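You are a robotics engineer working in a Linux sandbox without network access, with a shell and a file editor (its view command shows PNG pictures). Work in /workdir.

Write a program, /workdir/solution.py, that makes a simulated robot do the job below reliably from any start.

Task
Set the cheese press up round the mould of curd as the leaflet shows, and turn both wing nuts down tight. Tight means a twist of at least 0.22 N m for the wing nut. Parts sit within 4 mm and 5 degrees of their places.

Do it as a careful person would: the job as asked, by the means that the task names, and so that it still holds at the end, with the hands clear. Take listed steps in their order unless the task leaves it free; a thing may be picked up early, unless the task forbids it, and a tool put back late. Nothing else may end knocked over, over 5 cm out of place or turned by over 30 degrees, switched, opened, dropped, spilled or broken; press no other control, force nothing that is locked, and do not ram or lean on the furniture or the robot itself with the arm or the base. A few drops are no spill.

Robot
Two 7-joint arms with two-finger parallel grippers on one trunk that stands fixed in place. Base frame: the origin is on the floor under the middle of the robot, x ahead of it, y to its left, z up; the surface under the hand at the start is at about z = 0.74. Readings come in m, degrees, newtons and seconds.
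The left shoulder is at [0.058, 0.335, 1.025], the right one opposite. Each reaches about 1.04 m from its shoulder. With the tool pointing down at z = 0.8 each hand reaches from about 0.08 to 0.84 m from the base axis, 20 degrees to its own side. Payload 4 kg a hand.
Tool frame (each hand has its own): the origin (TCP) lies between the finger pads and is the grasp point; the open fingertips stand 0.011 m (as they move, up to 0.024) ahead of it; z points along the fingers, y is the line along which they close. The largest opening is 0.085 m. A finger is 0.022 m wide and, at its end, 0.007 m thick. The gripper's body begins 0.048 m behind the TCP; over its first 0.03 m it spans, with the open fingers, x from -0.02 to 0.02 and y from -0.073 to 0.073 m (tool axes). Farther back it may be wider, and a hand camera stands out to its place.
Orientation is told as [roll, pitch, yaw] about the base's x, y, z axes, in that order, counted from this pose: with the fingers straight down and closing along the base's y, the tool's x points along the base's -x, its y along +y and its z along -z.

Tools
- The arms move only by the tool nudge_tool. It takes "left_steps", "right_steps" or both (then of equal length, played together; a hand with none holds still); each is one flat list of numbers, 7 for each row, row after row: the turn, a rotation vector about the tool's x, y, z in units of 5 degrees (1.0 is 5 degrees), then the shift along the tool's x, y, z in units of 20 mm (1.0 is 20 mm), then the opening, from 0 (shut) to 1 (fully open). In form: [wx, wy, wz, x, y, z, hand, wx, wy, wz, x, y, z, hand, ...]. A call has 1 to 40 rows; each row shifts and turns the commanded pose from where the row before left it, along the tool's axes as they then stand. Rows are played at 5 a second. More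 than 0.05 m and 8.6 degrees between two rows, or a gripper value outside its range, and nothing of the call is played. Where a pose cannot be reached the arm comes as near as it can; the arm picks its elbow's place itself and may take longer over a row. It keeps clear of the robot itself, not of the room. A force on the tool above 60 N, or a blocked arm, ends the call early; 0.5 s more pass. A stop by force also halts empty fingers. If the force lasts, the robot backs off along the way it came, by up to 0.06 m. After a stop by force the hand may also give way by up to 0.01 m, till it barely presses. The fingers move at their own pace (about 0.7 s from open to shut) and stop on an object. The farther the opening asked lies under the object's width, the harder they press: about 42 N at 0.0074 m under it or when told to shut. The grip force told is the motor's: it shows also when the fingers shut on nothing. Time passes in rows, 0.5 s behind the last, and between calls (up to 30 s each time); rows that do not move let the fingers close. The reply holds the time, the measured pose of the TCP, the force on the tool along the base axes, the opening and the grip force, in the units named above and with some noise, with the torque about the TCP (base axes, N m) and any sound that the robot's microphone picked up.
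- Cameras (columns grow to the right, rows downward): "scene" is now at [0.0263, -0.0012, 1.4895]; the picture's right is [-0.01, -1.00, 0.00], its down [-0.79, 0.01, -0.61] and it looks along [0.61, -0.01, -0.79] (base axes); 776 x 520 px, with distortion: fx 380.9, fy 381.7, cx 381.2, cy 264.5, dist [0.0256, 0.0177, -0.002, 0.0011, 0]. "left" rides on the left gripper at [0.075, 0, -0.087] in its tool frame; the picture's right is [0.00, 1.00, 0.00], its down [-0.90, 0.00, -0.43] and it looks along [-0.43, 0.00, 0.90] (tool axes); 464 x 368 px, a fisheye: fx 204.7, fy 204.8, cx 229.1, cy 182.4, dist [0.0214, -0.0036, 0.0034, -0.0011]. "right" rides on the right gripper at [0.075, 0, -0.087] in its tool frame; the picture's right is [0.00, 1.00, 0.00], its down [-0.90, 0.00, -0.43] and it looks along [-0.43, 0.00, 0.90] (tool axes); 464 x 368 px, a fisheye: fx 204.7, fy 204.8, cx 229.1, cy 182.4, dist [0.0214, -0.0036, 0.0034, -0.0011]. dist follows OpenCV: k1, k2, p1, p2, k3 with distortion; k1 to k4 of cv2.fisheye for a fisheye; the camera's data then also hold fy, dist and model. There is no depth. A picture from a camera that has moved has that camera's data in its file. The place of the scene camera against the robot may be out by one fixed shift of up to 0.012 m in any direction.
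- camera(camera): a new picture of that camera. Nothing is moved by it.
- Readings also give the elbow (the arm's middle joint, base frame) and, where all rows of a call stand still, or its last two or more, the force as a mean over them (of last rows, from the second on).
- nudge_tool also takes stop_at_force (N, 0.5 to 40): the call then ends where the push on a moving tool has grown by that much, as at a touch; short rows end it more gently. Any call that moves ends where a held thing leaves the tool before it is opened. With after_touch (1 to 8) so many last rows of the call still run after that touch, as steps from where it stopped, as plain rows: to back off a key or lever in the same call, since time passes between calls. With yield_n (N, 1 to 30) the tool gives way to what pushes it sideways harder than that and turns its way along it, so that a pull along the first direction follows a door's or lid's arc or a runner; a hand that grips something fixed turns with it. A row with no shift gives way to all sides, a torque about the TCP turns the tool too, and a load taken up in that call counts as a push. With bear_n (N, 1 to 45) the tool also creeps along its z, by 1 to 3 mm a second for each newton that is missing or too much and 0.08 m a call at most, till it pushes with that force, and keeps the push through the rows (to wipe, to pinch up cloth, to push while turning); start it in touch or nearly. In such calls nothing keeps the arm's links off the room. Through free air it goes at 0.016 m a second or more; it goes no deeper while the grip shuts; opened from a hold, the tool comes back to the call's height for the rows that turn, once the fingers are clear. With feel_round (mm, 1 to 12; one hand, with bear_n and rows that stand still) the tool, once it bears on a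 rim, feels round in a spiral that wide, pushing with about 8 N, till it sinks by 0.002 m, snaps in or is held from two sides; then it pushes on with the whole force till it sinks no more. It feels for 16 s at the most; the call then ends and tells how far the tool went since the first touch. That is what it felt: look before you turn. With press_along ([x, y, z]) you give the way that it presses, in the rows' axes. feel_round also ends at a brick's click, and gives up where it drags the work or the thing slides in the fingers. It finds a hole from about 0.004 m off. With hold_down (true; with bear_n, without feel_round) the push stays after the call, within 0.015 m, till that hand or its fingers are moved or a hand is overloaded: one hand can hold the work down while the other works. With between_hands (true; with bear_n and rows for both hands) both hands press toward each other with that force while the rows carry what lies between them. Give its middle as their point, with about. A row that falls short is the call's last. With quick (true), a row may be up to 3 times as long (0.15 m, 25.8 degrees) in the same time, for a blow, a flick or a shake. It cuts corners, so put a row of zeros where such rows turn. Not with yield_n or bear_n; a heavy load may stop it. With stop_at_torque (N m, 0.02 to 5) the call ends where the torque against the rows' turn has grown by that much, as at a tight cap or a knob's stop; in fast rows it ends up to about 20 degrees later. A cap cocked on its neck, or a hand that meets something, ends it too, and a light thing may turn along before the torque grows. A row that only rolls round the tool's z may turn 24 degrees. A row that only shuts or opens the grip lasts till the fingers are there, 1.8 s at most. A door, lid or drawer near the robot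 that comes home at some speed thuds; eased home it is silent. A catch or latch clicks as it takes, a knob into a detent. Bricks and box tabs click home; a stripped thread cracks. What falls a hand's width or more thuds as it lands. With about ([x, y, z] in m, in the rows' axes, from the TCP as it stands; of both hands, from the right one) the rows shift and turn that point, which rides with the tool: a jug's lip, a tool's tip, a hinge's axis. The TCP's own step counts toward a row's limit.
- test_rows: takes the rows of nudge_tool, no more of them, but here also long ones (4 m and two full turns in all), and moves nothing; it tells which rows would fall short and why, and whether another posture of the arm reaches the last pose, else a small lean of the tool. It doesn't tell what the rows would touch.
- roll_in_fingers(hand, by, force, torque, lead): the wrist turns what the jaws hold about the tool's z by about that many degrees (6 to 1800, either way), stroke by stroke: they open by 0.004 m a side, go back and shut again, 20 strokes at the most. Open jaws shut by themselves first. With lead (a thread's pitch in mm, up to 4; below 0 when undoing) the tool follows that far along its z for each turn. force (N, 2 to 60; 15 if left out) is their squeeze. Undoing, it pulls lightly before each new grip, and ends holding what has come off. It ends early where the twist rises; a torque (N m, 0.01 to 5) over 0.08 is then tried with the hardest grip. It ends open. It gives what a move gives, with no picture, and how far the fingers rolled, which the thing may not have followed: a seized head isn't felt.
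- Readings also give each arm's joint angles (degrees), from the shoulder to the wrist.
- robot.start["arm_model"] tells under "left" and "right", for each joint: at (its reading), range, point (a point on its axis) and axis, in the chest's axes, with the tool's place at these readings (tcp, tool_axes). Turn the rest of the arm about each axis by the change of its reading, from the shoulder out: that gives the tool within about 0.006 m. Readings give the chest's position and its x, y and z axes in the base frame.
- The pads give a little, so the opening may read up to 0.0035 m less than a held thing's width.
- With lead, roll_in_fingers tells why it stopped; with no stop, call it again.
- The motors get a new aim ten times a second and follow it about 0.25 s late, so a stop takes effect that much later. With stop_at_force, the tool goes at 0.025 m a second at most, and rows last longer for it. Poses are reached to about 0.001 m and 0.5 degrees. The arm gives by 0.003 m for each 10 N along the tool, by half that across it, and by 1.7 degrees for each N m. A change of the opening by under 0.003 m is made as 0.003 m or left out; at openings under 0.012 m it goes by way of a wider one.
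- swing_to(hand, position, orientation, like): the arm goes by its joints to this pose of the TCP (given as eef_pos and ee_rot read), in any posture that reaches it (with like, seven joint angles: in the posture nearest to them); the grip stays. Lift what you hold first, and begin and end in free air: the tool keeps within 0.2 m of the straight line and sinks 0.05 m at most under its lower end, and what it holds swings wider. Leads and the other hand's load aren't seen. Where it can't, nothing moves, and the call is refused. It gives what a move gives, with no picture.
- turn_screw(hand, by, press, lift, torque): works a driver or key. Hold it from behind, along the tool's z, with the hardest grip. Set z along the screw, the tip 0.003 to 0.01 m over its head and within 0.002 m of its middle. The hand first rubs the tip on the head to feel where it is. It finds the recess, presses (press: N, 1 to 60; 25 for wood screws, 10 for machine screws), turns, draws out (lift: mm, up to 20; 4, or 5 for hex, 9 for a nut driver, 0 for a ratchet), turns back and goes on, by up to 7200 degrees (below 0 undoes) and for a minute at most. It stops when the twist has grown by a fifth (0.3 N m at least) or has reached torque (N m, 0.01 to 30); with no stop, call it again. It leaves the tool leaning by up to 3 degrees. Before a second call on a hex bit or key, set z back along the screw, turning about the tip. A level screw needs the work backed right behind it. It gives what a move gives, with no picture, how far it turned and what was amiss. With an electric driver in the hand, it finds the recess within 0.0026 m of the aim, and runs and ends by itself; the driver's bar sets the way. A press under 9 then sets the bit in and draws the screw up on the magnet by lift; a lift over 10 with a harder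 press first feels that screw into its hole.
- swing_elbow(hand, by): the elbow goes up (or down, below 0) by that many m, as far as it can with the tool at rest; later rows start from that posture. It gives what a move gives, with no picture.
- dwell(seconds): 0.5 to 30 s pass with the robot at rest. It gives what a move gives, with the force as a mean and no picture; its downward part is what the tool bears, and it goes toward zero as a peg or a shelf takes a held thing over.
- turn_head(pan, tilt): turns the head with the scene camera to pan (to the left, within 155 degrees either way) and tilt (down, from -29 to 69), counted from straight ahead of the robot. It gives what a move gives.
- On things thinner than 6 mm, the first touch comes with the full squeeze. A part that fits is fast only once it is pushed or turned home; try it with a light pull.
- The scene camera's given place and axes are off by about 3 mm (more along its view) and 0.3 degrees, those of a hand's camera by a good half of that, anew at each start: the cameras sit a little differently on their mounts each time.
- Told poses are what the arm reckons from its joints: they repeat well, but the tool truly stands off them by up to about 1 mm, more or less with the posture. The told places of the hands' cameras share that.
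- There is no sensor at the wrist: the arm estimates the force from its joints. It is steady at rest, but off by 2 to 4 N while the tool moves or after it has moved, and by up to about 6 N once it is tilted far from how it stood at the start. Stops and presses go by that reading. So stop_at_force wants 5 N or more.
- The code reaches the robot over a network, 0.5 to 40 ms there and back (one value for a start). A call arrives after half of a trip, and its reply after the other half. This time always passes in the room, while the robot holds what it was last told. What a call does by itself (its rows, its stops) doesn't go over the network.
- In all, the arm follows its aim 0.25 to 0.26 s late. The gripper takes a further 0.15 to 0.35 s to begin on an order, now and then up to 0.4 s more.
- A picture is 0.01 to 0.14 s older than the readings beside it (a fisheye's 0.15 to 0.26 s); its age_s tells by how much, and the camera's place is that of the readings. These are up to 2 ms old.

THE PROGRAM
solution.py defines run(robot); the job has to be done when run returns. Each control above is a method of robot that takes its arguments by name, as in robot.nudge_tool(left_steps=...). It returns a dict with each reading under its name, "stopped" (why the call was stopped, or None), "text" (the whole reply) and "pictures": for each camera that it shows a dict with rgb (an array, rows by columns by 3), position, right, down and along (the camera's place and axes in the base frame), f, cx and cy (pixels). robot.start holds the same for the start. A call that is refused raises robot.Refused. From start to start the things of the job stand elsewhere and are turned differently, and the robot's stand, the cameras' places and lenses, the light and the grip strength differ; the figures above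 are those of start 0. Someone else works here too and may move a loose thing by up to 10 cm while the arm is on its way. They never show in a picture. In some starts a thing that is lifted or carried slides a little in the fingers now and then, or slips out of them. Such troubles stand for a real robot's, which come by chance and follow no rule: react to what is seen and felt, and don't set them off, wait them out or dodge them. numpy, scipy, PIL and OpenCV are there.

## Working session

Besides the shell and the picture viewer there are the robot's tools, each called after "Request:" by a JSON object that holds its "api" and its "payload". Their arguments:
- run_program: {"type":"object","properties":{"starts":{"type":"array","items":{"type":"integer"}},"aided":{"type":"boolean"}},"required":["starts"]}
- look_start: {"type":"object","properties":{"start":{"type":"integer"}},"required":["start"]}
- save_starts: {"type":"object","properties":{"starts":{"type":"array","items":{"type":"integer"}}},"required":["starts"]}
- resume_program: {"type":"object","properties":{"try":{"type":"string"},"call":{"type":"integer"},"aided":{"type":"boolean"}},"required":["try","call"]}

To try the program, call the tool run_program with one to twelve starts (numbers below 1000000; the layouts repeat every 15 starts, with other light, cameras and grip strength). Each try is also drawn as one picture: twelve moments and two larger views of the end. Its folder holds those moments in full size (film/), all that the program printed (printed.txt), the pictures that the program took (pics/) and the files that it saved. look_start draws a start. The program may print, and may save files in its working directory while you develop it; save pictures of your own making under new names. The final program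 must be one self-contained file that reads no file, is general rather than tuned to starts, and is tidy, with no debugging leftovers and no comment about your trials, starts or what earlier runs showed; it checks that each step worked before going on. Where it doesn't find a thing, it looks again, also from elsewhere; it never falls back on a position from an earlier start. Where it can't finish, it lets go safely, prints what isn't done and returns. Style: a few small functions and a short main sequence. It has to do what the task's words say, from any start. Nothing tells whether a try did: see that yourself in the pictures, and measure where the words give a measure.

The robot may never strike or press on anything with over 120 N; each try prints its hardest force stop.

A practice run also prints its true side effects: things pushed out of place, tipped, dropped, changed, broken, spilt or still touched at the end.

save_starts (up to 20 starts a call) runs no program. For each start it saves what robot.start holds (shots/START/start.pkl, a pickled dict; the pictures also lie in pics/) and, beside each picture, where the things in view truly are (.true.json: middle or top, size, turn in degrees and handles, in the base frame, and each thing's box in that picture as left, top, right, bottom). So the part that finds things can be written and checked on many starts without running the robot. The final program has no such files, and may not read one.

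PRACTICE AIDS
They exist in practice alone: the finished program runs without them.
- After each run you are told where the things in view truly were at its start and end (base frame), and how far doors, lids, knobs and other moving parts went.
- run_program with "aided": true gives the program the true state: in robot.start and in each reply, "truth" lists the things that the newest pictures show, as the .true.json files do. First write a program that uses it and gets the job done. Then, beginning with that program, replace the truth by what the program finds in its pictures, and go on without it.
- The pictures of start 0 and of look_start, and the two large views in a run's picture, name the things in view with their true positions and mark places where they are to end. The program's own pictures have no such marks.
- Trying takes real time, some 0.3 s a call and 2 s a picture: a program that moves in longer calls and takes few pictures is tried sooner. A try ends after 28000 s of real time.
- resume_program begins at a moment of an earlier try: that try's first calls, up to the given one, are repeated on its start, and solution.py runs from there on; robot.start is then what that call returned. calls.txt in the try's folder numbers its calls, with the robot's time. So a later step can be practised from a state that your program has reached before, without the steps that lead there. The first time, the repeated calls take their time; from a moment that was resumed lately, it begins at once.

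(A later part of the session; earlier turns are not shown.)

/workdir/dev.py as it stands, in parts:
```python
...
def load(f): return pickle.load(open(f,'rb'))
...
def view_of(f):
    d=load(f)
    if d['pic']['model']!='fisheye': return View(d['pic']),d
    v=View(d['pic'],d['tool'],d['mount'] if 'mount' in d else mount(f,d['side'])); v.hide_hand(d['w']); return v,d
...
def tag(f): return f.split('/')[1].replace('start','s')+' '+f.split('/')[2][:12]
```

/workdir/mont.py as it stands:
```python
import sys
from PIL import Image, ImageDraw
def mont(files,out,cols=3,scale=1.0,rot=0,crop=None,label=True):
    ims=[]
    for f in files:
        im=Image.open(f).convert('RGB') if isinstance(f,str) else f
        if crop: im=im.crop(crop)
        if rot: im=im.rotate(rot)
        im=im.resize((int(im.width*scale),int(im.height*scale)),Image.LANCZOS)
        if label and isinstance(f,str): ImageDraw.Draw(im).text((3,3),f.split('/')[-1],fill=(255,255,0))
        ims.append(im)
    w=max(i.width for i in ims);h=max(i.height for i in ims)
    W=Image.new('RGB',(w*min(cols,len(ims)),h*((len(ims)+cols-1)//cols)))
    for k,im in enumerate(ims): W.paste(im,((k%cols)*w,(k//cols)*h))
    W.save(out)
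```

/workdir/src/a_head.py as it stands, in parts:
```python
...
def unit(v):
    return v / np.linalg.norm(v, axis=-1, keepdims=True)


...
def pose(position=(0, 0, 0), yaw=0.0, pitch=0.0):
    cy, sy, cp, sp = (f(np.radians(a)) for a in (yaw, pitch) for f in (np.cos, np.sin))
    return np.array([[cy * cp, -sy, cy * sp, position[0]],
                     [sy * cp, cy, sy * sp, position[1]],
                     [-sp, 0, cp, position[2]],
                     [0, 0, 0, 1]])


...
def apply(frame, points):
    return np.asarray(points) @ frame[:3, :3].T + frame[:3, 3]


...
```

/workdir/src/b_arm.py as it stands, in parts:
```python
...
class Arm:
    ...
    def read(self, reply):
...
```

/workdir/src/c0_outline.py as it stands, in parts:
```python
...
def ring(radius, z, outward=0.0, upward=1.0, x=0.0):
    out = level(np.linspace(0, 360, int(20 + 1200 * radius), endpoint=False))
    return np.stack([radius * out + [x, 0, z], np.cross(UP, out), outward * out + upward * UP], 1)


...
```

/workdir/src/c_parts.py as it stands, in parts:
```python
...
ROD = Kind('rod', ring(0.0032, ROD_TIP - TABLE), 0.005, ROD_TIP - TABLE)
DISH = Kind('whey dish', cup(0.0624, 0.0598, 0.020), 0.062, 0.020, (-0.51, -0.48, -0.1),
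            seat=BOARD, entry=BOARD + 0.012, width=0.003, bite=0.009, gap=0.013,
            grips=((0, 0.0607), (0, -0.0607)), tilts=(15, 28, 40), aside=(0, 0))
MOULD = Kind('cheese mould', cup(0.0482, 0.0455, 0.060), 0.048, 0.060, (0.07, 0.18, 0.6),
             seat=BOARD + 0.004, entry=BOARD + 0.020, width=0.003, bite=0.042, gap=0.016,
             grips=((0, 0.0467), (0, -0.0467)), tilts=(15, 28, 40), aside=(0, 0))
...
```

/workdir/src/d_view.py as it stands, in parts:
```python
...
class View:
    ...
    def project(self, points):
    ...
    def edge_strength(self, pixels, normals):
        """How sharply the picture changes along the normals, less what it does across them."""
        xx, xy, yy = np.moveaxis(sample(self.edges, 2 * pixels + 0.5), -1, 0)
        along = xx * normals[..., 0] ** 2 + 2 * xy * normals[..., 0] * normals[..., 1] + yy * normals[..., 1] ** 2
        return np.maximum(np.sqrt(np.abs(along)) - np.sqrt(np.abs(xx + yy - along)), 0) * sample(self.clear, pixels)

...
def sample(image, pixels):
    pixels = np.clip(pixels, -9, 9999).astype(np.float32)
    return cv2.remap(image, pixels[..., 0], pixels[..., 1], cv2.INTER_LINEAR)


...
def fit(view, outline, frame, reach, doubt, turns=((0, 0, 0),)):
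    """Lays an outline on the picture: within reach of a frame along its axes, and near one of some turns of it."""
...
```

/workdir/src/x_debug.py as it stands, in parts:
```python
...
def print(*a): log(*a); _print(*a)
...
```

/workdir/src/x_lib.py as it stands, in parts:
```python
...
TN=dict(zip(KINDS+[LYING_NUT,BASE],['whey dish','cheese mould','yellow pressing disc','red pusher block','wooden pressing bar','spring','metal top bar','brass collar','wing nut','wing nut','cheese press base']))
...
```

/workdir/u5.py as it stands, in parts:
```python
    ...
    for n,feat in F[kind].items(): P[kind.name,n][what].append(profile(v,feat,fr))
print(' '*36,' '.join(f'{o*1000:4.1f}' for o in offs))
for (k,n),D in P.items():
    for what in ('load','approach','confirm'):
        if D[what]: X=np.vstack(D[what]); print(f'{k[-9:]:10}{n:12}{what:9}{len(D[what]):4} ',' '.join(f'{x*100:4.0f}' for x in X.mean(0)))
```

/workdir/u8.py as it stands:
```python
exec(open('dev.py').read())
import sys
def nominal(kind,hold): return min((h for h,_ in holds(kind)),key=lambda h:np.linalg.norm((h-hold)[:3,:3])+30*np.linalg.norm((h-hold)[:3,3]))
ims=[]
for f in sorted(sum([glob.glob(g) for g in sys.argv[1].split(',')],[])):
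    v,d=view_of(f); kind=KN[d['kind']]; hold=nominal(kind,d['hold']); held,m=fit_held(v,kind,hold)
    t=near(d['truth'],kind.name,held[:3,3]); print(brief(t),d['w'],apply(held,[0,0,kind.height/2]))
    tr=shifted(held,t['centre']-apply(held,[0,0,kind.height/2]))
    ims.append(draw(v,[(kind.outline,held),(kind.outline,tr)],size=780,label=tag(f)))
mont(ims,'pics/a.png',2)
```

```bash
cd /workdir; ls runs/016_start0 | head -120; cat runs/016_start0/log.txt | head -150
```

```text
calls.txt
film
film.png
log.txt
pics
printed.txt
solution.py
v001_dish_survey.pkl
v002_dish_survey.pkl
v003_dish_approach.pkl
v004_dish_sight_load.pkl
v005_dish_sight_load.pkl
v006_dish_confirm.pkl
v007_mould_approach.pkl
v008_mould_sight_load.pkl
v009_mould_sight_load.pkl
v010_mould_confirm.pkl
v011_disc_approach.pkl
v012_disc_sight_load.pkl
v013_disc_sight_load.pkl
v014_disc_confirm.pkl
v015_block_approach.pkl
v016_block_sight_load.pkl
v017_block_sight_load.pkl
v018_block_confirm.pkl
v019_bar_approach.pkl
v020_bar_sight_load.pkl
v021_bar_sight_load.pkl
v022_bar_confirm.pkl
v023_spring_approach.pkl
v024_spring_sight_load.pkl
v025_spring_sight_load.pkl
v026_spring_sight_load.pkl
v027_spring_confirm.pkl
v028_spring_approach.pkl
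v029_spring_sight_load.pkl
v030_spring_sight_load.pkl
v031_spring_confirm.pkl
v032_bar_approach.pkl
v033_bar_sight_load.pkl
v034_bar_sight_load.pkl
v035_bar_confirm.pkl
v036_collar_approach.pkl
v037_collar_approach.pkl
v038_collar_sight_load.pkl
v039_collar_sight_load.pkl
v040_collar_sight_load.pkl
v041_collar_sight_load.pkl
v042_collar_sight_load.pkl
v043_collar_confirm.pkl
v044_collar_survey.pkl
v045_collar_survey.pkl
v046_collar_approach.pkl
v047_collar_survey.pkl
v048_collar_survey.pkl
v049_collar_approach.pkl
v050_collar_survey.pkl
v051_collar_survey.pkl
v052_collar_approach.pkl
v053_collar_survey.pkl
v054_collar_survey.pkl
v055_collar_approach.pkl
v056_collar_survey.pkl
v057_collar_survey.pkl
v058_collar_approach.pkl
v059_collar_survey.pkl
v060_collar_survey.pkl
v061_collar_approach.pkl
v062_collar_survey.pkl
v063_collar_survey.pkl
v064_collar_approach.pkl
v065_collar_survey.pkl
v066_collar_survey.pkl
v067_collar_approach.pkl
v068_collar_survey.pkl
v069_collar_survey.pkl
v070_collar_approach.pkl
v071_collar_survey.pkl
v072_collar_survey.pkl
v073_collar_approach.pkl
v074_collar_survey.pkl
v075_collar_survey.pkl
v076_collar_approach.pkl
v077_collar_survey.pkl
v078_collar_survey.pkl
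v079_collar_approach.pkl
v080_collar_survey.pkl
v081_collar_survey.pkl
v082_collar_approach.pkl
v083_collar_survey.pkl
v084_collar_survey.pkl
v085_collar_approach.pkl
v086_collar_survey.pkl
v087_collar_survey.pkl
v088_collar_approach.pkl
v089_collar_survey.pkl
v090_collar_survey.pkl
v091_collar_approach.pkl
v092_collar_survey.pkl
v093_collar_survey.pkl
v094_collar_approach.pkl
v095_collar_survey.pkl
v096_collar_survey.pkl
v097_collar_approach.pkl
v098_collar_survey.pkl
v099_collar_survey.pkl
v100_collar_approach.pkl
v101_collar_survey.pkl
v102_collar_survey.pkl
v103_collar_approach.pkl
v104_collar_survey.pkl
v105_collar_survey.pkl
v106_collar_approach.pkl
v107_collar_survey.pkl
v108_collar_survey.pkl
v109_collar_approach.pkl
v110_collar_survey.pkl
v111_collar_survey.pkl
v112_collar_approach.pkl
v113_collar_survey.pkl
22    v0 find press base  0.67 [0.613 0.003] 
38    v2 find press base  0.75 [0.611 0.   ] 
38    v2 find whey dish  0.52 [0.64  0.205] 
38    v2 find cheese mould  0.64 [ 0.751 -0.223] 
38    v2 find pressing disc  0.56 [0.462 0.349] 
38    v2 find pusher block  0.60 [ 0.78  -0.087] 
38    v2 find wooden bar  0.60 [0.432 0.17 ] 
38    v2 find spring  0.31 [0.75  0.241] 
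38    v2 find spring  0.29 [ 0.765 -0.432] 
38    v2 find metal bar  0.61 [ 0.477 -0.108] 
38    v2 find brass collar  0.72 [ 0.543 -0.19 ] 
38    v2 find brass collar  0.55 [0.638 0.325] 
38    v2 find wing nut lying 0.68 [ 0.584 -0.415] 
38    v2 find wing nut lying 0.64 [0.736 0.324] 
38 plan whey dish left cost 2 from [0.7  0.21] h -90 tilt 28 to [ 0.67 -0.01] h -105 tilt 28
60    v3 find whey dish  0.45 [0.641 0.204] err [ 1.1 -0.9  0. ] truetilt 0
65    lower pick_up short 0.2 F [-1.5 -0.5 -0.1] w 0.0165
74    v4 sight_load whey dish m 0.71 vis 0.67 moved [-2.7 -1.3  1.2] tilt 1.0 err [ 0.2 -1.   0.3] truetilt 1
74    v4 sight_base press base m 0.69 vis 0.37 moved [-0.1 -0.   0. ] tilt 0.0 err [1.1 0.2 0. ] truetilt 0 yaw -0.3
79    v5 sight_load whey dish m 0.72 vis 0.67 moved [0.3 0.1 0.7] tilt 0.6 err [ 0.7 -1.1  0.6] truetilt 1
79    v5 sight_base press base m 0.76 vis 0.51 moved [-0.8  0.   0. ] tilt 0.0 err [0.3 0.2 0. ] truetilt 0 yaw -0.0
85    lower insert short 0.8 F [-2.4  0.1  1.3] w 0.004
92    v6 confirm whey dish m 0.73 vis 1.00 moved [-1.2  1.5  0. ] tilt 0.0 err [-0.9  0.8  0. ] truetilt 0
92    v6 sight_base press base m 0.77 vis 1.00 moved [0.1 0.1 0. ] tilt 0.0 err [0.4 0.3 0. ] truetilt 0 yaw -0.1
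92 PLACED whey dish [ 1.5  1.3 30. ]
92 plan cheese mould right cost 0 from [ 0.75 -0.18] h -0 tilt 15 to [ 0.56 -0.  ] h 90 tilt 15
108    v7 find cheese mould  0.50 [ 0.748 -0.223] err [-0.9 -1.7  0. ] truetilt 0
114    lower pick_up short 1.2 F [ 0.2 -2.1 -0.6] w 0.0191
124    v8 sight_load cheese mould m 0.59 vis 0.68 moved [-0.9  0.1  0.1] tilt 0.5 err [-1.  -1.4  1.5] truetilt 0
124    v8 sight_base press base m 0.76 vis 0.47 moved [-1.9 -1.4  0. ] tilt 0.0 err [-1.5 -1.2  0. ] truetilt 0 yaw -0.1
128    v9 sight_load cheese mould m 0.65 vis 0.66 moved [ 1.1  0.  -0.5] tilt 0.8 err [ 0.  -1.3  0.6] truetilt 1
128    v9 sight_base press base m 0.74 vis 0.49 moved [1.2 0.1 0. ] tilt 0.0 err [-0.3 -1.1  0. ] truetilt 0 yaw 0.2
133    lower insert short 1.0 F [-0.6 -0.1 -2.8] w 0.0048
139    v10 confirm cheese mould m 0.71 vis 1.00 moved [-1.3 -1.2  0. ] tilt 0.0 err [-1.  -2.9  0. ] truetilt 0
139    v10 sight_base press base m 0.74 vis 1.00 moved [-1.  -0.5  0. ] tilt 0.0 err [-1.3 -1.6  0. ] truetilt 0 yaw 0.2
139 PLACED cheese mould [ 0.7  1.7 34. ]
139 plan pressing disc left cost 0 from [0.46 0.34] h 90 tilt 25 to [ 0.6 -0. ] h 0 tilt 25
157    v11 find pressing disc  0.58 [0.462 0.347] err [1.4 0.7 0.5] truetilt 0
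162    lower pick_up short -0.5 F [-0.8  0.1  0.3] w 0.04
173    v12 sight_load pressing disc m 0.48 vis 0.69 moved [-0.7 -0.   0.1] tilt 0.7 err [ 0.9 -0.3  1.2] truetilt 0
173    v12 sight_base press base m 0.77 vis 0.63 moved [2.5 1.4 0. ] tilt 0.0 err [ 1.2 -0.2  0. ] truetilt 0 yaw 0.1
177    v13 sight_load pressing disc m 0.57 vis 0.70 moved [-0.2 -0.  -0.3] tilt 1.9 err [ 1.4 -0.   0.7] truetilt 1
177    v13 sight_base press base m 0.77 vis 0.69 moved [-0.4 -0.5  0. ] tilt 0.0 err [ 0.8 -0.7  0. ] truetilt 0 yaw 0.2
177    v13 line_up cheese mould m 0.73 vis 0.54 moved [ 1.6 -1.2  0. ] tilt 0.0 err [ 2.7 -3.2  0. ] truetilt 0
185    lower insert short 1.3 F [-1.7 -1.1  3.7] w 0.0216
192    v14 confirm pressing disc m 0.58 vis 1.00 moved [ 2.5 -1.2  0. ] tilt 0.0 err [ 1.6 -0.1  0.5] truetilt 0
192    v14 sight_base press base m 0.76 vis 1.00 moved [0.2 0.5 0. ] tilt 0.0 err [ 1.  -0.2  0. ] truetilt 0 yaw -0.2
192 PLACED pressing disc [-0.9 -0.6 68. ]
192 plan pusher block right cost 0 from [ 0.78 -0.09] h -0 tilt 25 to [ 0.61 -0.  ] h -0 tilt 25
208    v15 find pusher block  0.60 [ 0.782 -0.087] err [-1.2 -1.5  0. ] truetilt 0
213    lower pick_up short 1.4 F [-0.9 -1.7 -1.1] w 0.0607
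222    v16 sight_load pusher block m 0.68 vis 0.85 moved [ 0.7 -1.4 -1.4] tilt 0.3 err [-0.7 -2.2 -0.5] truetilt 0
222    v16 sight_base press base m 0.74 vis 0.66 moved [-2.4 -0.9  0. ] tilt 0.0 err [-1.4 -1.   0. ] truetilt 0 yaw 0.2
226    v17 sight_load pusher block m 0.62 vis 0.85 moved [-0.  -0.3  0.1] tilt 0.4 err [-1.  -1.5 -0.7] truetilt 0
226    v17 sight_base press base m 0.75 vis 0.69 moved [ 0.4 -0.5  0. ] tilt 0.0 err [-1.1 -1.5  0. ] truetilt 0 yaw 0.2
226    v17 line_up pressing disc m 0.59 vis 0.80 moved [-0.3 -0.2  0. ] tilt 0.0 err [-0.8 -1.6  0.5] truetilt 0
234    lower insert short 0.6 F [ 0.7 -2.1 -3.7] w 0.0405
240    v18 confirm pusher block m 0.50 vis 1.00 moved [0. 1. 0.] tilt 0.0 err [-1.4 -1.4  0. ] truetilt 0
240    v18 sight_base press base m 0.75 vis 1.00 moved [-0.6  0.2  0. ] tilt 0.0 err [-1.6 -1.3  0. ] truetilt 0 yaw 0.2
240 PLACED pusher block [-0.2 -1.2 78. ]
240 plan wooden bar right cost 0 from [0.43 0.17] h 91 tilt 20 to [ 0.61 -0.  ] h 90 tilt 20
249    v19 find wooden bar  0.39 [0.431 0.168] err [-0.9 -0.8  0. ] truetilt 0 yaw 0.7
255    lower pick_up short 0.0 F [-0.7 -0.1  1.4] w 0.0543
263    v20 sight_load wooden bar m 0.59 vis 0.62 moved [ 0.2  0.2 -1.5] tilt 0.6 err [ 0.4 -2.  -1.2] truetilt 0 yaw 0.2
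263    v20 sight_base press base m 0.46 vis 0.25 moved [0.5 0.7 0. ] tilt 0.0 err [-1.1 -0.6  0. ] truetilt 0 yaw -0.3
266    v21 sight_load wooden bar m 0.63 vis 0.63 moved [ 0.2  0.2 -0.4] tilt 0.3 err [ 0.5 -1.5 -2.1] truetilt 1 yaw -0.3
266    v21 sight_base press base m 0.75 vis 0.45 moved [ 0.8 -0.3  0. ] tilt 0.0 err [-0.3 -1.   0. ] truetilt 0 yaw 0.2
266    v21 line_up rod m 0.42 vis 1.00 moved [-2.1 -1.9  0. ] tilt 0.0 err [-2.8 -2.9]
284    lower insert short 2.7 F [ 3.5 -0.6 -0.2] w 0.0341
290    v22 confirm wooden bar m 0.52 vis 1.00 moved [ 0.5 -1.5  0. ] tilt 0.0 err [ 0.2 -1.5  0. ] truetilt 0 yaw 0.3
290    v22 sight_base press base m 0.76 vis 0.86 moved [-1.  -0.5  0. ] tilt 0.0 err [-1.4 -1.5  0. ] truetilt 0 yaw 0.2
290 PLACED wooden bar [ -1.   -1.5 114. ]
290 plan spring left cost 0 from [0.75 0.24] h 30 tilt 25 to [0.61 0.09] h -105 tilt 25
307    v23 find spring  0.37 [0.748 0.241] err [0.9 0.7 0. ] truetilt 0
312    lower pick_up short -0.5 F [-0.3 -0.8  1.3] w 0.0387
328    v24 sight_load spring m 0.48 vis 0.91 moved [-0.1 -0.1 -1. ] tilt 0.8 err [ 0.5 -1.2 -1.2] truetilt 1
328    v24 sight_base press base m 0.77 vis 0.86 moved [1.4 1.8 0. ] tilt 0.0 err [-0.   0.3  0. ] truetilt 0 yaw -0.1
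330    v25 sight_load spring m 0.49 vis 0.91 moved [ 0.1  0.1 -0.2] tilt 0.4 err [-0.2 -1.3 -0.8] truetilt 1
330    v25 sight_base press base m 0.79 vis 0.82 moved [0.  0.1 0. ] tilt 0.0 err [0.  0.4 0. ] truetilt 0 yaw -0.1
330    v25 line_up rod m 0.81 vis 1.00 moved [ 0.6 -0.3  0. ] tilt 0.0 err [0.7 0.1]
340    lower insert short 38.9 F [-2.3  0.3  1.3] w 0.0187
344    v26 sight_load spring m 0.47 vis 0.91 moved [-0.1 -0.1 -0.2] tilt 0.1 err [-0.  -0.8 -1.6] truetilt 2
344    v26 sight_base press base m 0.79 vis 0.82 moved [0.  0.1 0. ] tilt 0.0 err [0.1 0.5 0. ] truetilt 0 yaw -0.1
344    v26 line_up rod m 0.71 vis 1.00 moved [ 0.9 -0.9  0. ] tilt 0.0 err [ 1.1 -0.4]
353    lower insert short 1.6 F [-2.2  0.5 -0.4] w 0.0187
360    v27 confirm spring m 0.64 vis 1.00 moved [0.9 1.3 0. ] tilt 0.0 err [0.1 0.8 1. ] truetilt 0
360    v27 sight_base press base m 0.78 vis 0.87 moved [ 0.1 -0.2  0. ] tilt 0.0 err [0.2 0.3 0. ] truetilt 0 yaw -0.1
360 PLACED spring [ 89.5  -0.8 132. ]
360 plan spring right cost 0 from [ 0.76 -0.43] h -75 tilt 25 to [ 0.61 -0.09] h 90 tilt 25
378    v28 find spring  0.38 [ 0.766 -0.433] err [-1.7 -0.2  0. ] truetilt 0
384    lower pick_up short 1.2 F [ 0.1 -0.1 -1.3] w 0.0392
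400    v29 sight_load spring m 0.50 vis 0.89 moved [ 0.6 -0.2 -1.2] tilt 0.5 err [ 0.5 -1.2 -1.1] truetilt 0
400    v29 sight_base press base m 0.74 vis 0.80 moved [-1.6 -1.2  0. ] tilt 0.0 err [-1.4 -0.9  0. ] truetilt 0 yaw 0.1
403    v30 sight_load spring m 0.52 vis 0.89 moved [ 0.2  0.2 -0.7] tilt 0.3 err [-0.1 -0.8 -1.8] truetilt 1
403    v30 sight_base press base m 0.78 vis 0.85 moved [0.2 0.  0. ] tilt 0.0 err [-1.2 -0.9  0. ] truetilt 0 yaw 0.1
403    v30 line_up rod m 0.78 vis 1.00 moved [ 0.8 -0.5  0. ] tilt 0.0 err [-0.3 -1.4]
414    lower insert short -0.4 F [-2.  -1.5  0.5] w 0.0185
420    v31 confirm spring m 0.57 vis 1.00 moved [-1.5 -0.8  0. ] tilt 0.0 err [-1.6 -1.6  0. ] truetilt 0
420    v31 sight_base press base m 0.74 vis 0.87 moved [-0.9 -0.4  0. ] tilt 0.0 err [-2.1 -1.3  0. ] truetilt 0 yaw 0.0
420 PLACED spring [-88.4   0.5 132. ]
420 plan metal bar right cost 5 from [ 0.48 -0.11] h 88 tilt 20 to [ 0.61 -0.  ] h 90 tilt 20
425    v32 find metal bar  0.66 [ 0.477 -0.109] err [-0.6 -3.   0. ] truetilt 0 yaw 0.2
432    lower pick_up short 0.4 F [-1.8 -0.4  1. ] w 0.048
440    v33 sight_load metal bar m 0.76 vis 0.65 moved [ 0.   3.4 -2.4] tilt 0.6 err [-0.4 -0.9 -1.8] truetilt 0 yaw 0.3
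440    v33 sight_base press base m 0.72 vis 0.39 moved [ 1.2 -0.5  0. ] tilt 0.0 err [-0.9 -1.8  0. ] truetilt 0 yaw 0.2
442    v34 sight_load metal bar m 0.76 vis 0.66 moved [ 0.5  0.2 -0.5] tilt 0.1 err [ 0.3 -0.5 -2.4] truetilt 1 yaw 0.3
442    v34 sight_base press base m 0.73 vis 0.38 moved [0.4 1.  0. ] tilt 0.0 err [-0.5 -0.8  0. ] truetilt 0 yaw 0.3
442    v34 line_up rod m 0.55 vis 1.00 moved [ 0.1 -1.   0. ] tilt 0.0 err [-0.9 -1.8]
451    lower insert short -0.8 F [-1.8  0.5 -1.5] w 0.0279
457    v35 confirm metal bar m 0.64 vis 1.00 moved [-0.1 -2.1  0. ] tilt 0.0 err [-0.6 -1.9  0. ] truetilt 0 yaw 0.3
457    v35 sight_base press base m 0.74 vis 0.86 moved [-0.7 -0.5  0. ] tilt 0.0 err [-1.2 -1.4  0. ] truetilt 0 yaw 0.1
457 PLACED metal bar [ -1.6  -0.6 164. ]
457 plan brass collar right cost 10 from [ 0.54 -0.18] h -60 tilt 37 to [0.6  0.09] h 0 tilt 37
473    v36 find brass collar None
473 plan brass collar left cost 9 from [0.64 0.32] h 75 tilt 37 to [0.6  0.08] h 15 tilt 37
497    v37 find brass collar  0.68 [0.637 0.324] err [ 0.8 -0.3  0.5] truetilt 0
502    lower pick_up short -0.0 F [-0.4 -0.1  0.1] w 0.0411
511    v38 sight_load brass collar m 0.59 vis 0.95 moved [ 1.5  0.7 -1.2] tilt 0.1 err [ 1.9  0.  -1. ] truetilt 0
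511    v38 sight_base press base m 0.74 vis 0.49 moved [1.7 1.  0. ] tilt 0.0 err [ 0.5 -0.3  0. ] truetilt 0 yaw 0.1
513    v39 sight_load brass collar m 0.58 vis 0.93 moved [-0.6 -1.3 -0.2] tilt 0.1 err [ 0.5 -1.4 -0.6] truetilt 0
513    v39 sight_base press base m 0.74 vis 0.48 moved [ 0.4 -0.5  0. ] tilt 0.0 err [ 1.  -0.9  0. ] truetilt 0 yaw 0.0
513    v39 line_up rod m 0.36 vis 1.00 moved [-2.6 -0.8  0. ] tilt 0.0 err [-1.7 -1.7]
518    lower insert short 20.8 F [-0.7  0.5  2. ] w 0.0216
522    v40 sight_load brass collar m 0.62 vis 0.95 moved [ 0.7  1.3 -0.5] tilt 0.1 err [ 1.7 -0.5 -1.6] truetilt 0
522    v40 sight_base press base m 0.74 vis 0.48 moved [-0.3  0.2  0. ] tilt 0.0 err [ 0.6 -0.6  0. ] truetilt 0 yaw 0.0
522    v40 line_up rod m 0.37 vis 1.00 moved [-3.3 -0.3  0. ] tilt 0.0 err [-2.7 -1. ]
529    lower insert short 20.1 F [-1.8  0.5  1.1] w 0.0216
532    v41 sight_load brass collar m 0.59 vis 0.94 moved [-1.  -1.1 -0.1] tilt 0.6 err [ 0.7 -1.3 -1.9] truetilt 0
532    v41 sight_base press base m 0.75 vis 0.48 moved [0.1 0.2 0. ] tilt 0.0 err [ 0.7 -0.5  0. ] truetilt 0 yaw -0.0
532    v41 line_up rod m 0.33 vis 1.00 moved [-2.6 -0.8  0. ] tilt 0.0 err [-1.8 -1.3]
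539    lower insert short 20.1 F [ 0.  -1.3  0.5] w 0.0216
542    v42 sight_load brass collar m 0.62 vis 0.98 moved [ 1.   0.8 -0.2] tilt 0.6 err [ 1.7 -0.2 -2. ] truetilt 0
542    v42 sight_base press base m 0.74 vis 0.49 moved [-0.1 -0.1  0. ] tilt 0.0 err [ 0.6 -0.6  0. ] truetilt 0 yaw -0.0
542    v42 line_up rod m 0.47 vis 1.00 moved [-0.9  0.7  0. ] tilt 0.0 err [-0.3  0.1]
550    lower insert short 0.6 F [-0.4 -1.4 -0.3] w 0.0216
556    v43 confirm brass collar m 0.64 vis 1.00 moved [-1.1  0.8  0. ] tilt 0.0 err [0.6 0.2 0.5] truetilt 0
556    v43 sight_base press base m 0.75 vis 0.75 moved [0.1 0.5 0. ] tilt 0.0 err [ 0.7 -0.1  0. ] truetilt 0 yaw -0.1
556 PLACED brass collar [ 88.3   1.3 174. ]
562    v43 find press base None
577    v45 find press base  0.47 [0.611 0.   ] 
577    v45 find brass collar  0.71 [ 0.543 -0.189] 
577    v45 find wing nut lying 0.64 [ 0.584 -0.414] 
577    v45 find wing nut lying 0.61 [0.736 0.324] 
577 plan brass collar right cost 11 from [ 0.54 -0.18] h -60 tilt 37 to [ 0.61 -0.08] h -75 tilt 37
593    v46 find brass collar None
604    v46 find press base None
618    v48 find press base  0.45 [0.61 0.  ] 
618    v48 find brass collar  0.69 [ 0.543 -0.19 ] 
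618    v48 find wing nut lying 0.68 [ 0.584 -0.414] 
618    v48 find wing nut lying 0.62 [0.735 0.324] 
```

```bash
cd /workdir; python3 u8.py 'runs/016_start0/v005*,runs/016_start1/v005*,runs/016_start0/v009*,runs/016_start3/v005*' 2>&1 | tail; python3 - <<'E'
import json,glob
for f in glob.glob('/workdir/shots/0/pics/*scene*.true.json'):
    for t in json.load(open(f)) if isinstance(json.load(open(f)),list) else json.load(open(f)).get('things',[]): print(t)
E
```

```text
('whey dish', [0.611, 0.001, 0.804], 75.0, 1, [0.792, 0.815]) 0.004 [0.6138 0.0017 0.8039]
('cheese mould', [0.608, 0.002, 0.831], -71.0, 1, [0.8, 0.862]) 0.0048 [0.6077 0.0003 0.8318]
('whey dish', [0.609, 0.001, 0.802], -110.0, 2, [0.789, 0.815]) 0.004 [0.6115 0.0022 0.8017]
('whey dish', [0.67, 0.215, 0.75], -97.0, 0, [0.74, 0.76]) 0.036 [0.672  0.2353 0.8221]
{'name': 'whey dish', 'centre': [0.64, 0.205, 0.75], 'size': [0.129, 0.129, 0.02], 'yaw': 88.0, 'tilt': 0, 'foot_top_z': [0.74, 0.76], 'box': [268, 231, 321, 274]}
{'name': 'cheese mould', 'centre': [0.749, -0.221, 0.77], 'size': [0.097, 0.097, 0.06], 'yaw': -160.0, 'tilt': 0, 'foot_top_z': [0.74, 0.8], 'box': [441, 192, 481, 234]}
{'name': 'yellow pressing disc', 'centre': [0.461, 0.346, 0.755], 'size': [0.088, 0.088, 0.031], 'yaw': -84.0, 'tilt': 0, 'foot_top_z': [0.74, 0.771], 'box': [198, 297, 241, 335]}
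{'name': 'red pusher block', 'centre': [0.783, -0.086, 0.758], 'size': [0.042, 0.042, 0.036], 'yaw': 134.0, 'tilt': 0, 'foot_top_z': [0.74, 0.776], 'box': [400, 198, 416, 218]}
{'name': 'wooden pressing bar', 'centre': [0.432, 0.169, 0.749], 'size': [0.216, 0.034, 0.018], 'yaw': -89.0, 'tilt': 0, 'foot_top_z': [0.74, 0.758], 'box': [246, 315, 349, 336]}
{'name': 'metal top bar', 'centre': [0.478, -0.106, 0.745], 'size': [0.216, 0.028, 0.01], 'yaw': -92.0, 'tilt': 0, 'foot_top_z': [0.74, 0.75], 'box': [376, 300, 474, 314]}
{'name': 'spring', 'centre': [0.747, 0.24, 0.756], 'size': [0.019, 0.018, 0.032], 'yaw': 60.0, 'tilt': 0, 'foot_top_z': [0.74, 0.772], 'box': [281, 213, 290, 226]}
{'name': 'brass collar', 'centre': [0.636, 0.324, 0.744], 'size': [0.022, 0.021, 0.009], 'yaw': -44.0, 'tilt': 0, 'foot_top_z': [0.74, 0.749], 'box': [242, 250, 252, 259]}
{'name': 'spring', 'centre': [0.768, -0.433, 0.756], 'size': [0.019, 0.018, 0.032], 'yaw': 33.0, 'tilt': 0, 'foot_top_z': [0.74, 0.772], 'box': [532, 205, 543, 217]}
{'name': 'brass collar', 'centre': [0.544, -0.189, 0.744], 'size': [0.022, 0.021, 0.009], 'yaw': -26.0, 'tilt': 0, 'foot_top_z': [0.74, 0.749], 'box': [452, 277, 462, 287]}
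{'name': 'wing nut', 'centre': [0.733, 0.324, 0.748], 'size': [0.042, 0.017, 0.022], 'yaw': -125.0, 'tilt': 90, 'foot_top_z': [0.74, 0.757], 'box': [245, 220, 260, 231]}
{'name': 'wing nut', 'centre': [0.586, -0.413, 0.748], 'size': [0.042, 0.017, 0.022], 'yaw': 43.0, 'tilt': 90, 'foot_top_z': [0.74, 0.757], 'box': [541, 259, 558, 272]}
{'name': 'cheese press base', 'centre': [0.61, 0.0, 0.838], 'size': [0.23, 0.16, 0.196], 'yaw': -90.0, 'tilt': 0, 'foot_top_z': [0.74, 0.936], 'box': [327, 202, 427, 289]}
```

View /workdir/pics/a.png

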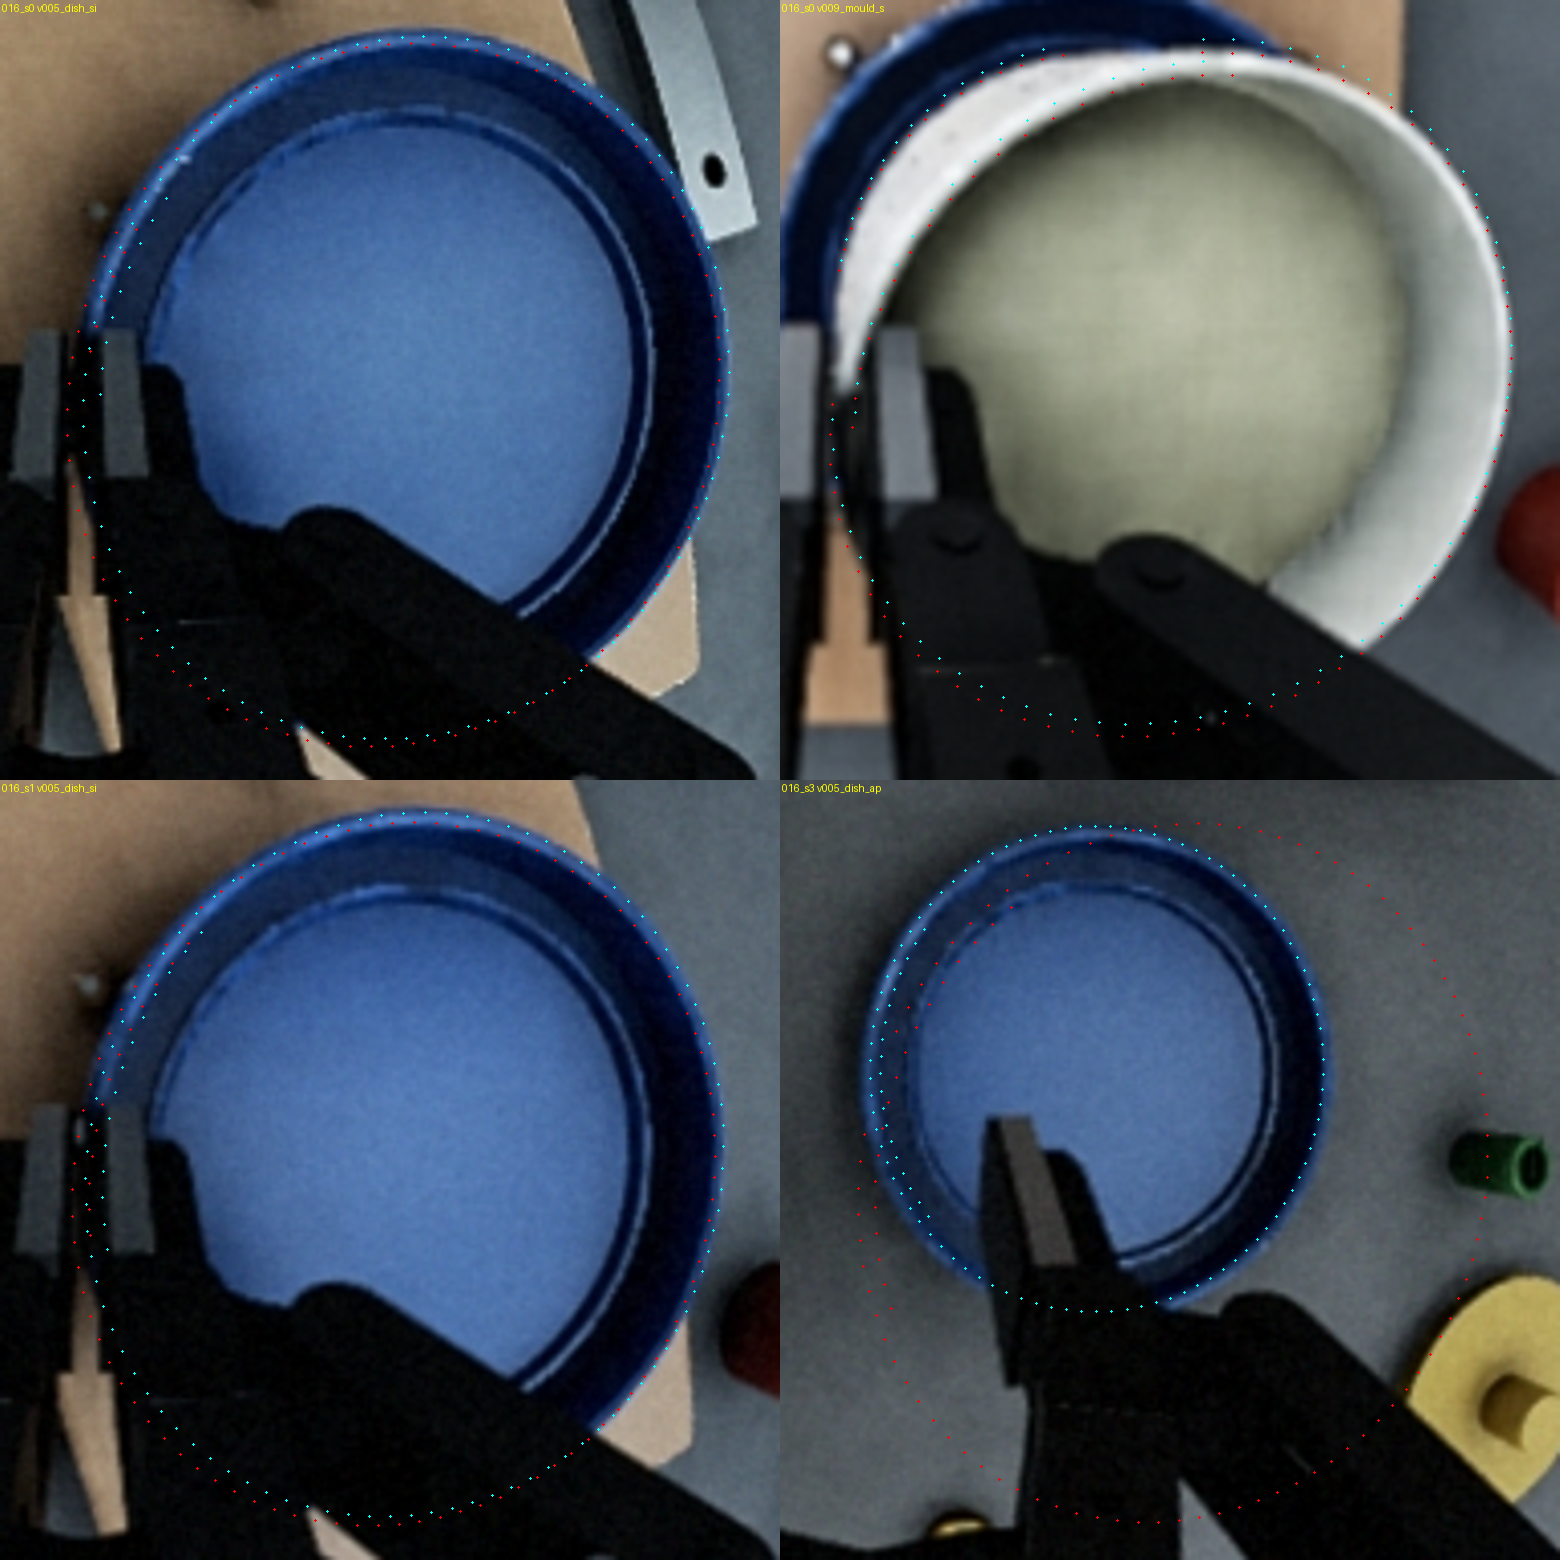

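```bash
cd /workdir; cat > u9.py <<'E'
exec(open('dev.py').read())
import sys
from collections import defaultdict
offs=np.arange(-5,5.01,0.4)/1000
def profile(v,feat,fr):
    pts=apply(fr,feat[:,0]); tang=feat[:,1]@fr[:3,:3].T; out=np.cross(tang,fr[:3,2])
    ok=np.sum((feat[:,2]@fr[:3,:3].T)*(v.centre-pts),1)>0
    px=v.project(pts[:,None]+offs[:,None]*out[:,None]); al=v.project(pts+1e-4*tang)-v.project(pts); n=unit(al[:,::-1]*[1,-1])
    s=v.edge_strength(px,n[:,None]); ok&=sample(v.clear,px).min(1)>0.9
    return (s/(s+0.08))[ok]
print(' '*30,' '.join(f'{o*1000:4.1f}' for o in offs))
for kind,r,h in ((DISH,.062,.02),(MOULD,.047,.06)):
  P=defaultdict(list)
  for f in sorted(glob.glob(f'runs/016*/v*_{kind.name.split()[-1]}_[ac]*.pkl')):
    v,d=view_of(f); L=[t for t in d['truth'] if t['name']==TN[kind] and t['tilt']==0]
    if not L: continue
    c=L[0]['centre']; fr=pose([c[0],c[1],L[0]['foot_top_z'][0]])
    for n,feat in {'far':ring(r,h,-1,0),'near':ring(r,h,1,0),'footfar':ring(r,0.004,-1,0),'footnear':ring(r,0,1,0)}.items(): P[n].append(profile(v,feat,fr))
  for n,X in P.items(): X=np.vstack(X); print(f'{kind.name:14}{n:10}{len(X):5} ',' '.join(f'{x*100:4.0f}' for x in X.mean(0)))
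E
python3 u9.py
```

```text
                               -5.0 -4.6 -4.2 -3.8 -3.4 -3.0 -2.6 -2.2 -1.8 -1.4 -1.0 -0.6 -0.2  0.2  0.6  1.0  1.4  1.8  2.2  2.6  3.0  3.4  3.8  4.2  4.6  5.0
whey dish     far         821    21   24   28   34   40   46   52   56   58   58   57   54   53   51   50   49   47   45   42   39   35   31   27   23   19   16
whey dish     near          3     6    8    9    8   18   28   37   42   42   40   34   20   14   35   50   58   61   61   59   54   45   33   20   15   17   22
whey dish     footfar     821    15   14   14   15   17   21   25   28   31   33   35   37   39   40   42   43   44   45   46   47   47   47   46   45   45   44
whey dish     footnear      3    10   11    8   15   24   34   40   43   43   40   34   22   14   35   49   57   61   62   61   58   52   43   30   19   15   17
cheese mould  far         521    31   31   31   32   34   36   38   41   43   45   48   52   57   61   63   62   62   61   59   56   51   46   42   38   34   32
cheese mould  near         98    21   23   24   26   29   35   39   41   44   49   52   55   60   62   62   62   61   56   53   52   51   51   51   50   47   44
cheese mould  footfar     536    19   19   19   19   18   18   19   19   20   21   23   25   27   30   32   34   35   36   37   37   37   37   36   35   35   35
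cheese mould  footnear     98    43   46   49   53   56   58   58   57   54   52   51   54   56   56   57   58   57   56   55   53   51   46   41   37   35   33
```

```bash
cd /workdir; cat > u9.py <<'E'
exec(open('dev.py').read())
import sys
from collections import defaultdict
offs=np.arange(-5,5.01,0.4)/1000
def profile(v,feat,fr):
    pts=apply(fr,feat[:,0]); tang=feat[:,1]@fr[:3,:3].T; out=np.cross(tang,fr[:3,2])
    ok=np.sum((feat[:,2]@fr[:3,:3].T)*(v.centre-pts),1)>0
    px=v.project(pts[:,None]+offs[:,None]*out[:,None]); al=v.project(pts+1e-4*tang)-v.project(pts); n=unit(al[:,::-1]*[1,-1])
    s=v.edge_strength(px,n[:,None]); ok&=sample(v.clear,px).min(1)>0.9
    return (s/(s+0.08))[ok]
print(' '*30,' '.join(f'{o*1000:4.1f}' for o in offs))
for kind,r,h,ro in ((DISH,.062,.02,.0640),(MOULD,.047,.06,.0482)):
  P=defaultdict(list)
  for f in sorted(glob.glob(f'runs/016*/v*_{kind.name.split()[-1]}_[ac]*.pkl')):
    v,d=view_of(f); L=[t for t in d['truth'] if t['name']==TN[kind] and t['tilt']==0]
    if not L: continue
    c=L[0]['centre']; fr=pose([c[0],c[1],L[0]['foot_top_z'][0]])
    ms=[]
    for rr in ro+np.arange(-4,2.1,0.5)/1000:
        ms.append(fit(v,ring(rr,h),fr,(.003,.003,0),[.002,.002,0,0,0,0]))
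    print(tag(f),np.round([m for _,m in ms],2))
    fr,m=ms[8]
    for n,feat in {'far':ring(r,h,-1,0),'near':ring(r,h,1,0),'footfar':ring(r,0.004,-1,0),'footnear':ring(r,0,1,0)}.items(): P[n].append(profile(v,feat,fr))
  for n,X in P.items(): X=np.vstack(X); print(f'{kind.name:14}{n:10}{len(X):5} ',' '.join(f'{x*100:4.0f}' for x in X.mean(0)))
E
python3 u9.py
```

```text
                               -5.0 -4.6 -4.2 -3.8 -3.4 -3.0 -2.6 -2.2 -1.8 -1.4 -1.0 -0.6 -0.2  0.2  0.6  1.0  1.4  1.8  2.2  2.6  3.0  3.4  3.8  4.2  4.6  5.0
016_s0 v003_dish_ap [0.76 0.76 0.71 0.72 0.74 0.72 0.63 0.61 0.6  0.54 0.49 0.43 0.42]
016_s0 v006_dish_co [0.79 0.8  0.78 0.75 0.74 0.73 0.71 0.69 0.63 0.58 0.54 0.51 0.44]
016_s1 v003_dish_ap [0.76 0.75 0.66 0.71 0.71 0.67 0.62 0.59 0.58 0.54 0.49 0.43 0.38]
016_s1 v006_dish_co [0.76 0.78 0.77 0.76 0.74 0.73 0.72 0.69 0.66 0.6  0.56 0.53 0.51]
016_s12 v003_dish_ap [0.74 0.72 0.68 0.72 0.7  0.66 0.61 0.57 0.55 0.52 0.46 0.42 0.39]
016_s12 v006_dish_co [0.76 0.77 0.77 0.74 0.71 0.72 0.7  0.66 0.61 0.55 0.51 0.46 0.41]
016_s3 v003_dish_ap [0.79 0.8  0.78 0.69 0.72 0.69 0.69 0.64 0.64 0.6  0.51 0.45 0.4 ]
016_s3 v004_dish_ap [0.78 0.8  0.78 0.71 0.71 0.7  0.63 0.6  0.62 0.55 0.5  0.47 0.46]
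016_s3 v005_dish_ap [0.72 0.74 0.71 0.68 0.71 0.7  0.62 0.61 0.6  0.57 0.51 0.46 0.39]
016_s3 v008_dish_co [0.75 0.79 0.79 0.78 0.74 0.74 0.73 0.7  0.67 0.61 0.59 0.56 0.55]
whey dish     far         817    24   27   30   34   38   43   48   51   54   55   54   52   48   43   41   45   47   48   46   43   39   34   29   24   20   18
whey dish     near          4     3    6    8    9   12   18   28   38   44   46   44   38   22    9   31   48   56   60   60   58   53   46   35   24   13    7
whey dish     footfar     821    16   15   15   17   19   22   26   30   33   36   38   39   39   37   36   36   36   38   40   42   43   44   45   45   45   45
whey dish     footnear      4     6    9   11   14   19   26   35   41   45   46   44   36   23   11   32   47   55   59   60   58   55   50   42   33   22   14
016_s0 v007_mould_a [0.62 0.62 0.62 0.61 0.77 0.79 0.79 0.79 0.83 0.83 0.73 0.63 0.59]
016_s0 v010_mould_c [0.63 0.64 0.67 0.68 0.68 0.64 0.69 0.79 0.85 0.87 0.87 0.86 0.8 ]
016_s1 v007_mould_a [0.6  0.71 0.73 0.75 0.79 0.8  0.8  0.86 0.85 0.8  0.66 0.61 0.55]
016_s1 v010_mould_c [0.65 0.68 0.5  0.69 0.75 0.8  0.73 0.86 0.89 0.89 0.88 0.78 0.75]
016_s12 v007_mould_a [0.62 0.64 0.67 0.66 0.79 0.82 0.79 0.8  0.84 0.81 0.65 0.61 0.6 ]
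016_s12 v010_mould_c [0.58 0.63 0.66 0.75 0.78 0.78 0.78 0.81 0.86 0.86 0.83 0.72 0.67]
016_s3 v009_mould_a [0.61 0.59 0.68 0.57 0.71 0.75 0.78 0.73 0.8  0.83 0.82 0.75 0.61]
016_s3 v010_mould_a [0.6  0.59 0.56 0.64 0.75 0.76 0.78 0.73 0.77 0.8  0.8  0.71 0.62]
016_s3 v013_mould_c [0.56 0.65 0.7  0.72 0.74 0.74 0.74 0.7  0.76 0.84 0.86 0.86 0.85]
cheese mould  far         524    32   31   31   31   33   35   36   37   38   39   42   45   52   61   67   72   74   74   71   64   54   44   37   32   30   29
cheese mould  near         95    15   19   26   37   51   62   67   67   64   55   42   41   45   55   63   68   69   68   65   60   54   47   41   35   30   24
cheese mould  footfar     539    19   19   19   19   19   19   19   20   20   21   23   25   27   30   33   35   37   38   39   39   38   38   37   36   35   34
cheese mould  footnear     95    60   56   52   49   46   45   46   47   49   52   56   61   65   68   70   71   69   66   60   50   38   25   18   15   13   12
```

```bash
cd /workdir; python3 - <<'E'
import re
p='src/c_parts.py'; s=open(p).read()
s=s.replace("cup(0.0624, 0.0598, 0.020), 0.062,","np.vstack([ring(0.0638, 0.020), ring(0.0606, 0.020)]), 0.064,").replace("((0, 0.0607), (0, -0.0607))","((0, 0.0622), (0, -0.0622))")
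open(p,'w').write(s)
E
python3 u7.py 'runs/016*/*dish_sight*,runs/016*/*mould_sight*' v 2>&1 | tail -30
```

```text
016_s0 v005_dish_si l rel [ 0.5  0.6 -0.5] m 0.76 tilt 1.3/1 mv [ 1.3 -0.5  0.8] 
016_s0 v009_mould_s r rel [-0.6 -0.   0.8] m 0.79 tilt 0.3/1 mv [ 0.1  0.  -0.2] 
016_s1 v005_dish_si l rel [ 0.3  0.5 -0.6] m 0.69 tilt 1.9/2 mv [ 0.3  1.  -2.3] 
016_s1 v009_mould_s r rel [ 0.2 -0.5 -0.5] m 0.84 tilt 2.3/2 mv [ 1.3  1.7 -1.2] 
016_s12 v005_dish_si l rel [ 0.1  0.1 -1.4] m 0.67 tilt 1.4/3 mv [2.9 0.6 2.2] 
016_s12 v009_mould_s r rel [-0.7 -0.2 -0.3] m 0.85 tilt 1.0/1 mv [1.5 1.4 0.2] 
016_s3 v007_dish_si l rel [-0.   0.1  0.4] m 0.73 tilt 3.5/3 mv [-0.3  1.5 -4.6] 
016_s3 v012_mould_s r rel [-1.3 -1.8 -0.2] m 0.80 tilt 1.1/0 mv [3.7 0.3 0.5] 
whey dish      4 mean [ 0.2  0.3 -0.5] sd [0.2 0.2 0.6] max [0.5 0.6 1.4] m 0.67
cheese mould   4 mean [-0.6 -0.6 -0.1] sd [0.5 0.7 0.5] max [1.3 1.8 0.8] m 0.79
Traceback (most recent call last):
  File "/workdir/u7.py", line 23, in <module>
    mont(ims[:48],'pics/a.png',8)
    ~~~~^^^^^^^^^^^^^^^^^^^^^^^^^
  File "/workdir/mont.py", line 12, in mont
    w=max(i.width for i in ims);h=max(i.height for i in ims)
ValueError: max() iterable argument is empty
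```

```bash
cd /workdir; python3 u8.py 'runs/016_start3/v012*,runs/016_start3/v011*,runs/016_start12/v009*,runs/016_start1/v009*' 2>&1 | tail
```

```text
('cheese mould', [0.606, 0.0, 0.832], -80.0, 2, [0.8, 0.864]) 0.0049 [0.6069 0.0003 0.8315]
('cheese mould', [0.707, 0.051, 0.833], -4.0, 1, [0.802, 0.864]) 0.0047 [0.7058 0.0505 0.8327]
('cheese mould', [0.607, 0.002, 0.992], -145.0, 0, [0.962, 1.022]) 0.0048 [0.6074 0.0033 0.9925]
('cheese mould', [0.605, 0.003, 0.833], -145.0, 0, [0.802, 0.863]) 0.0048 [0.6067 0.0039 0.8327]
```

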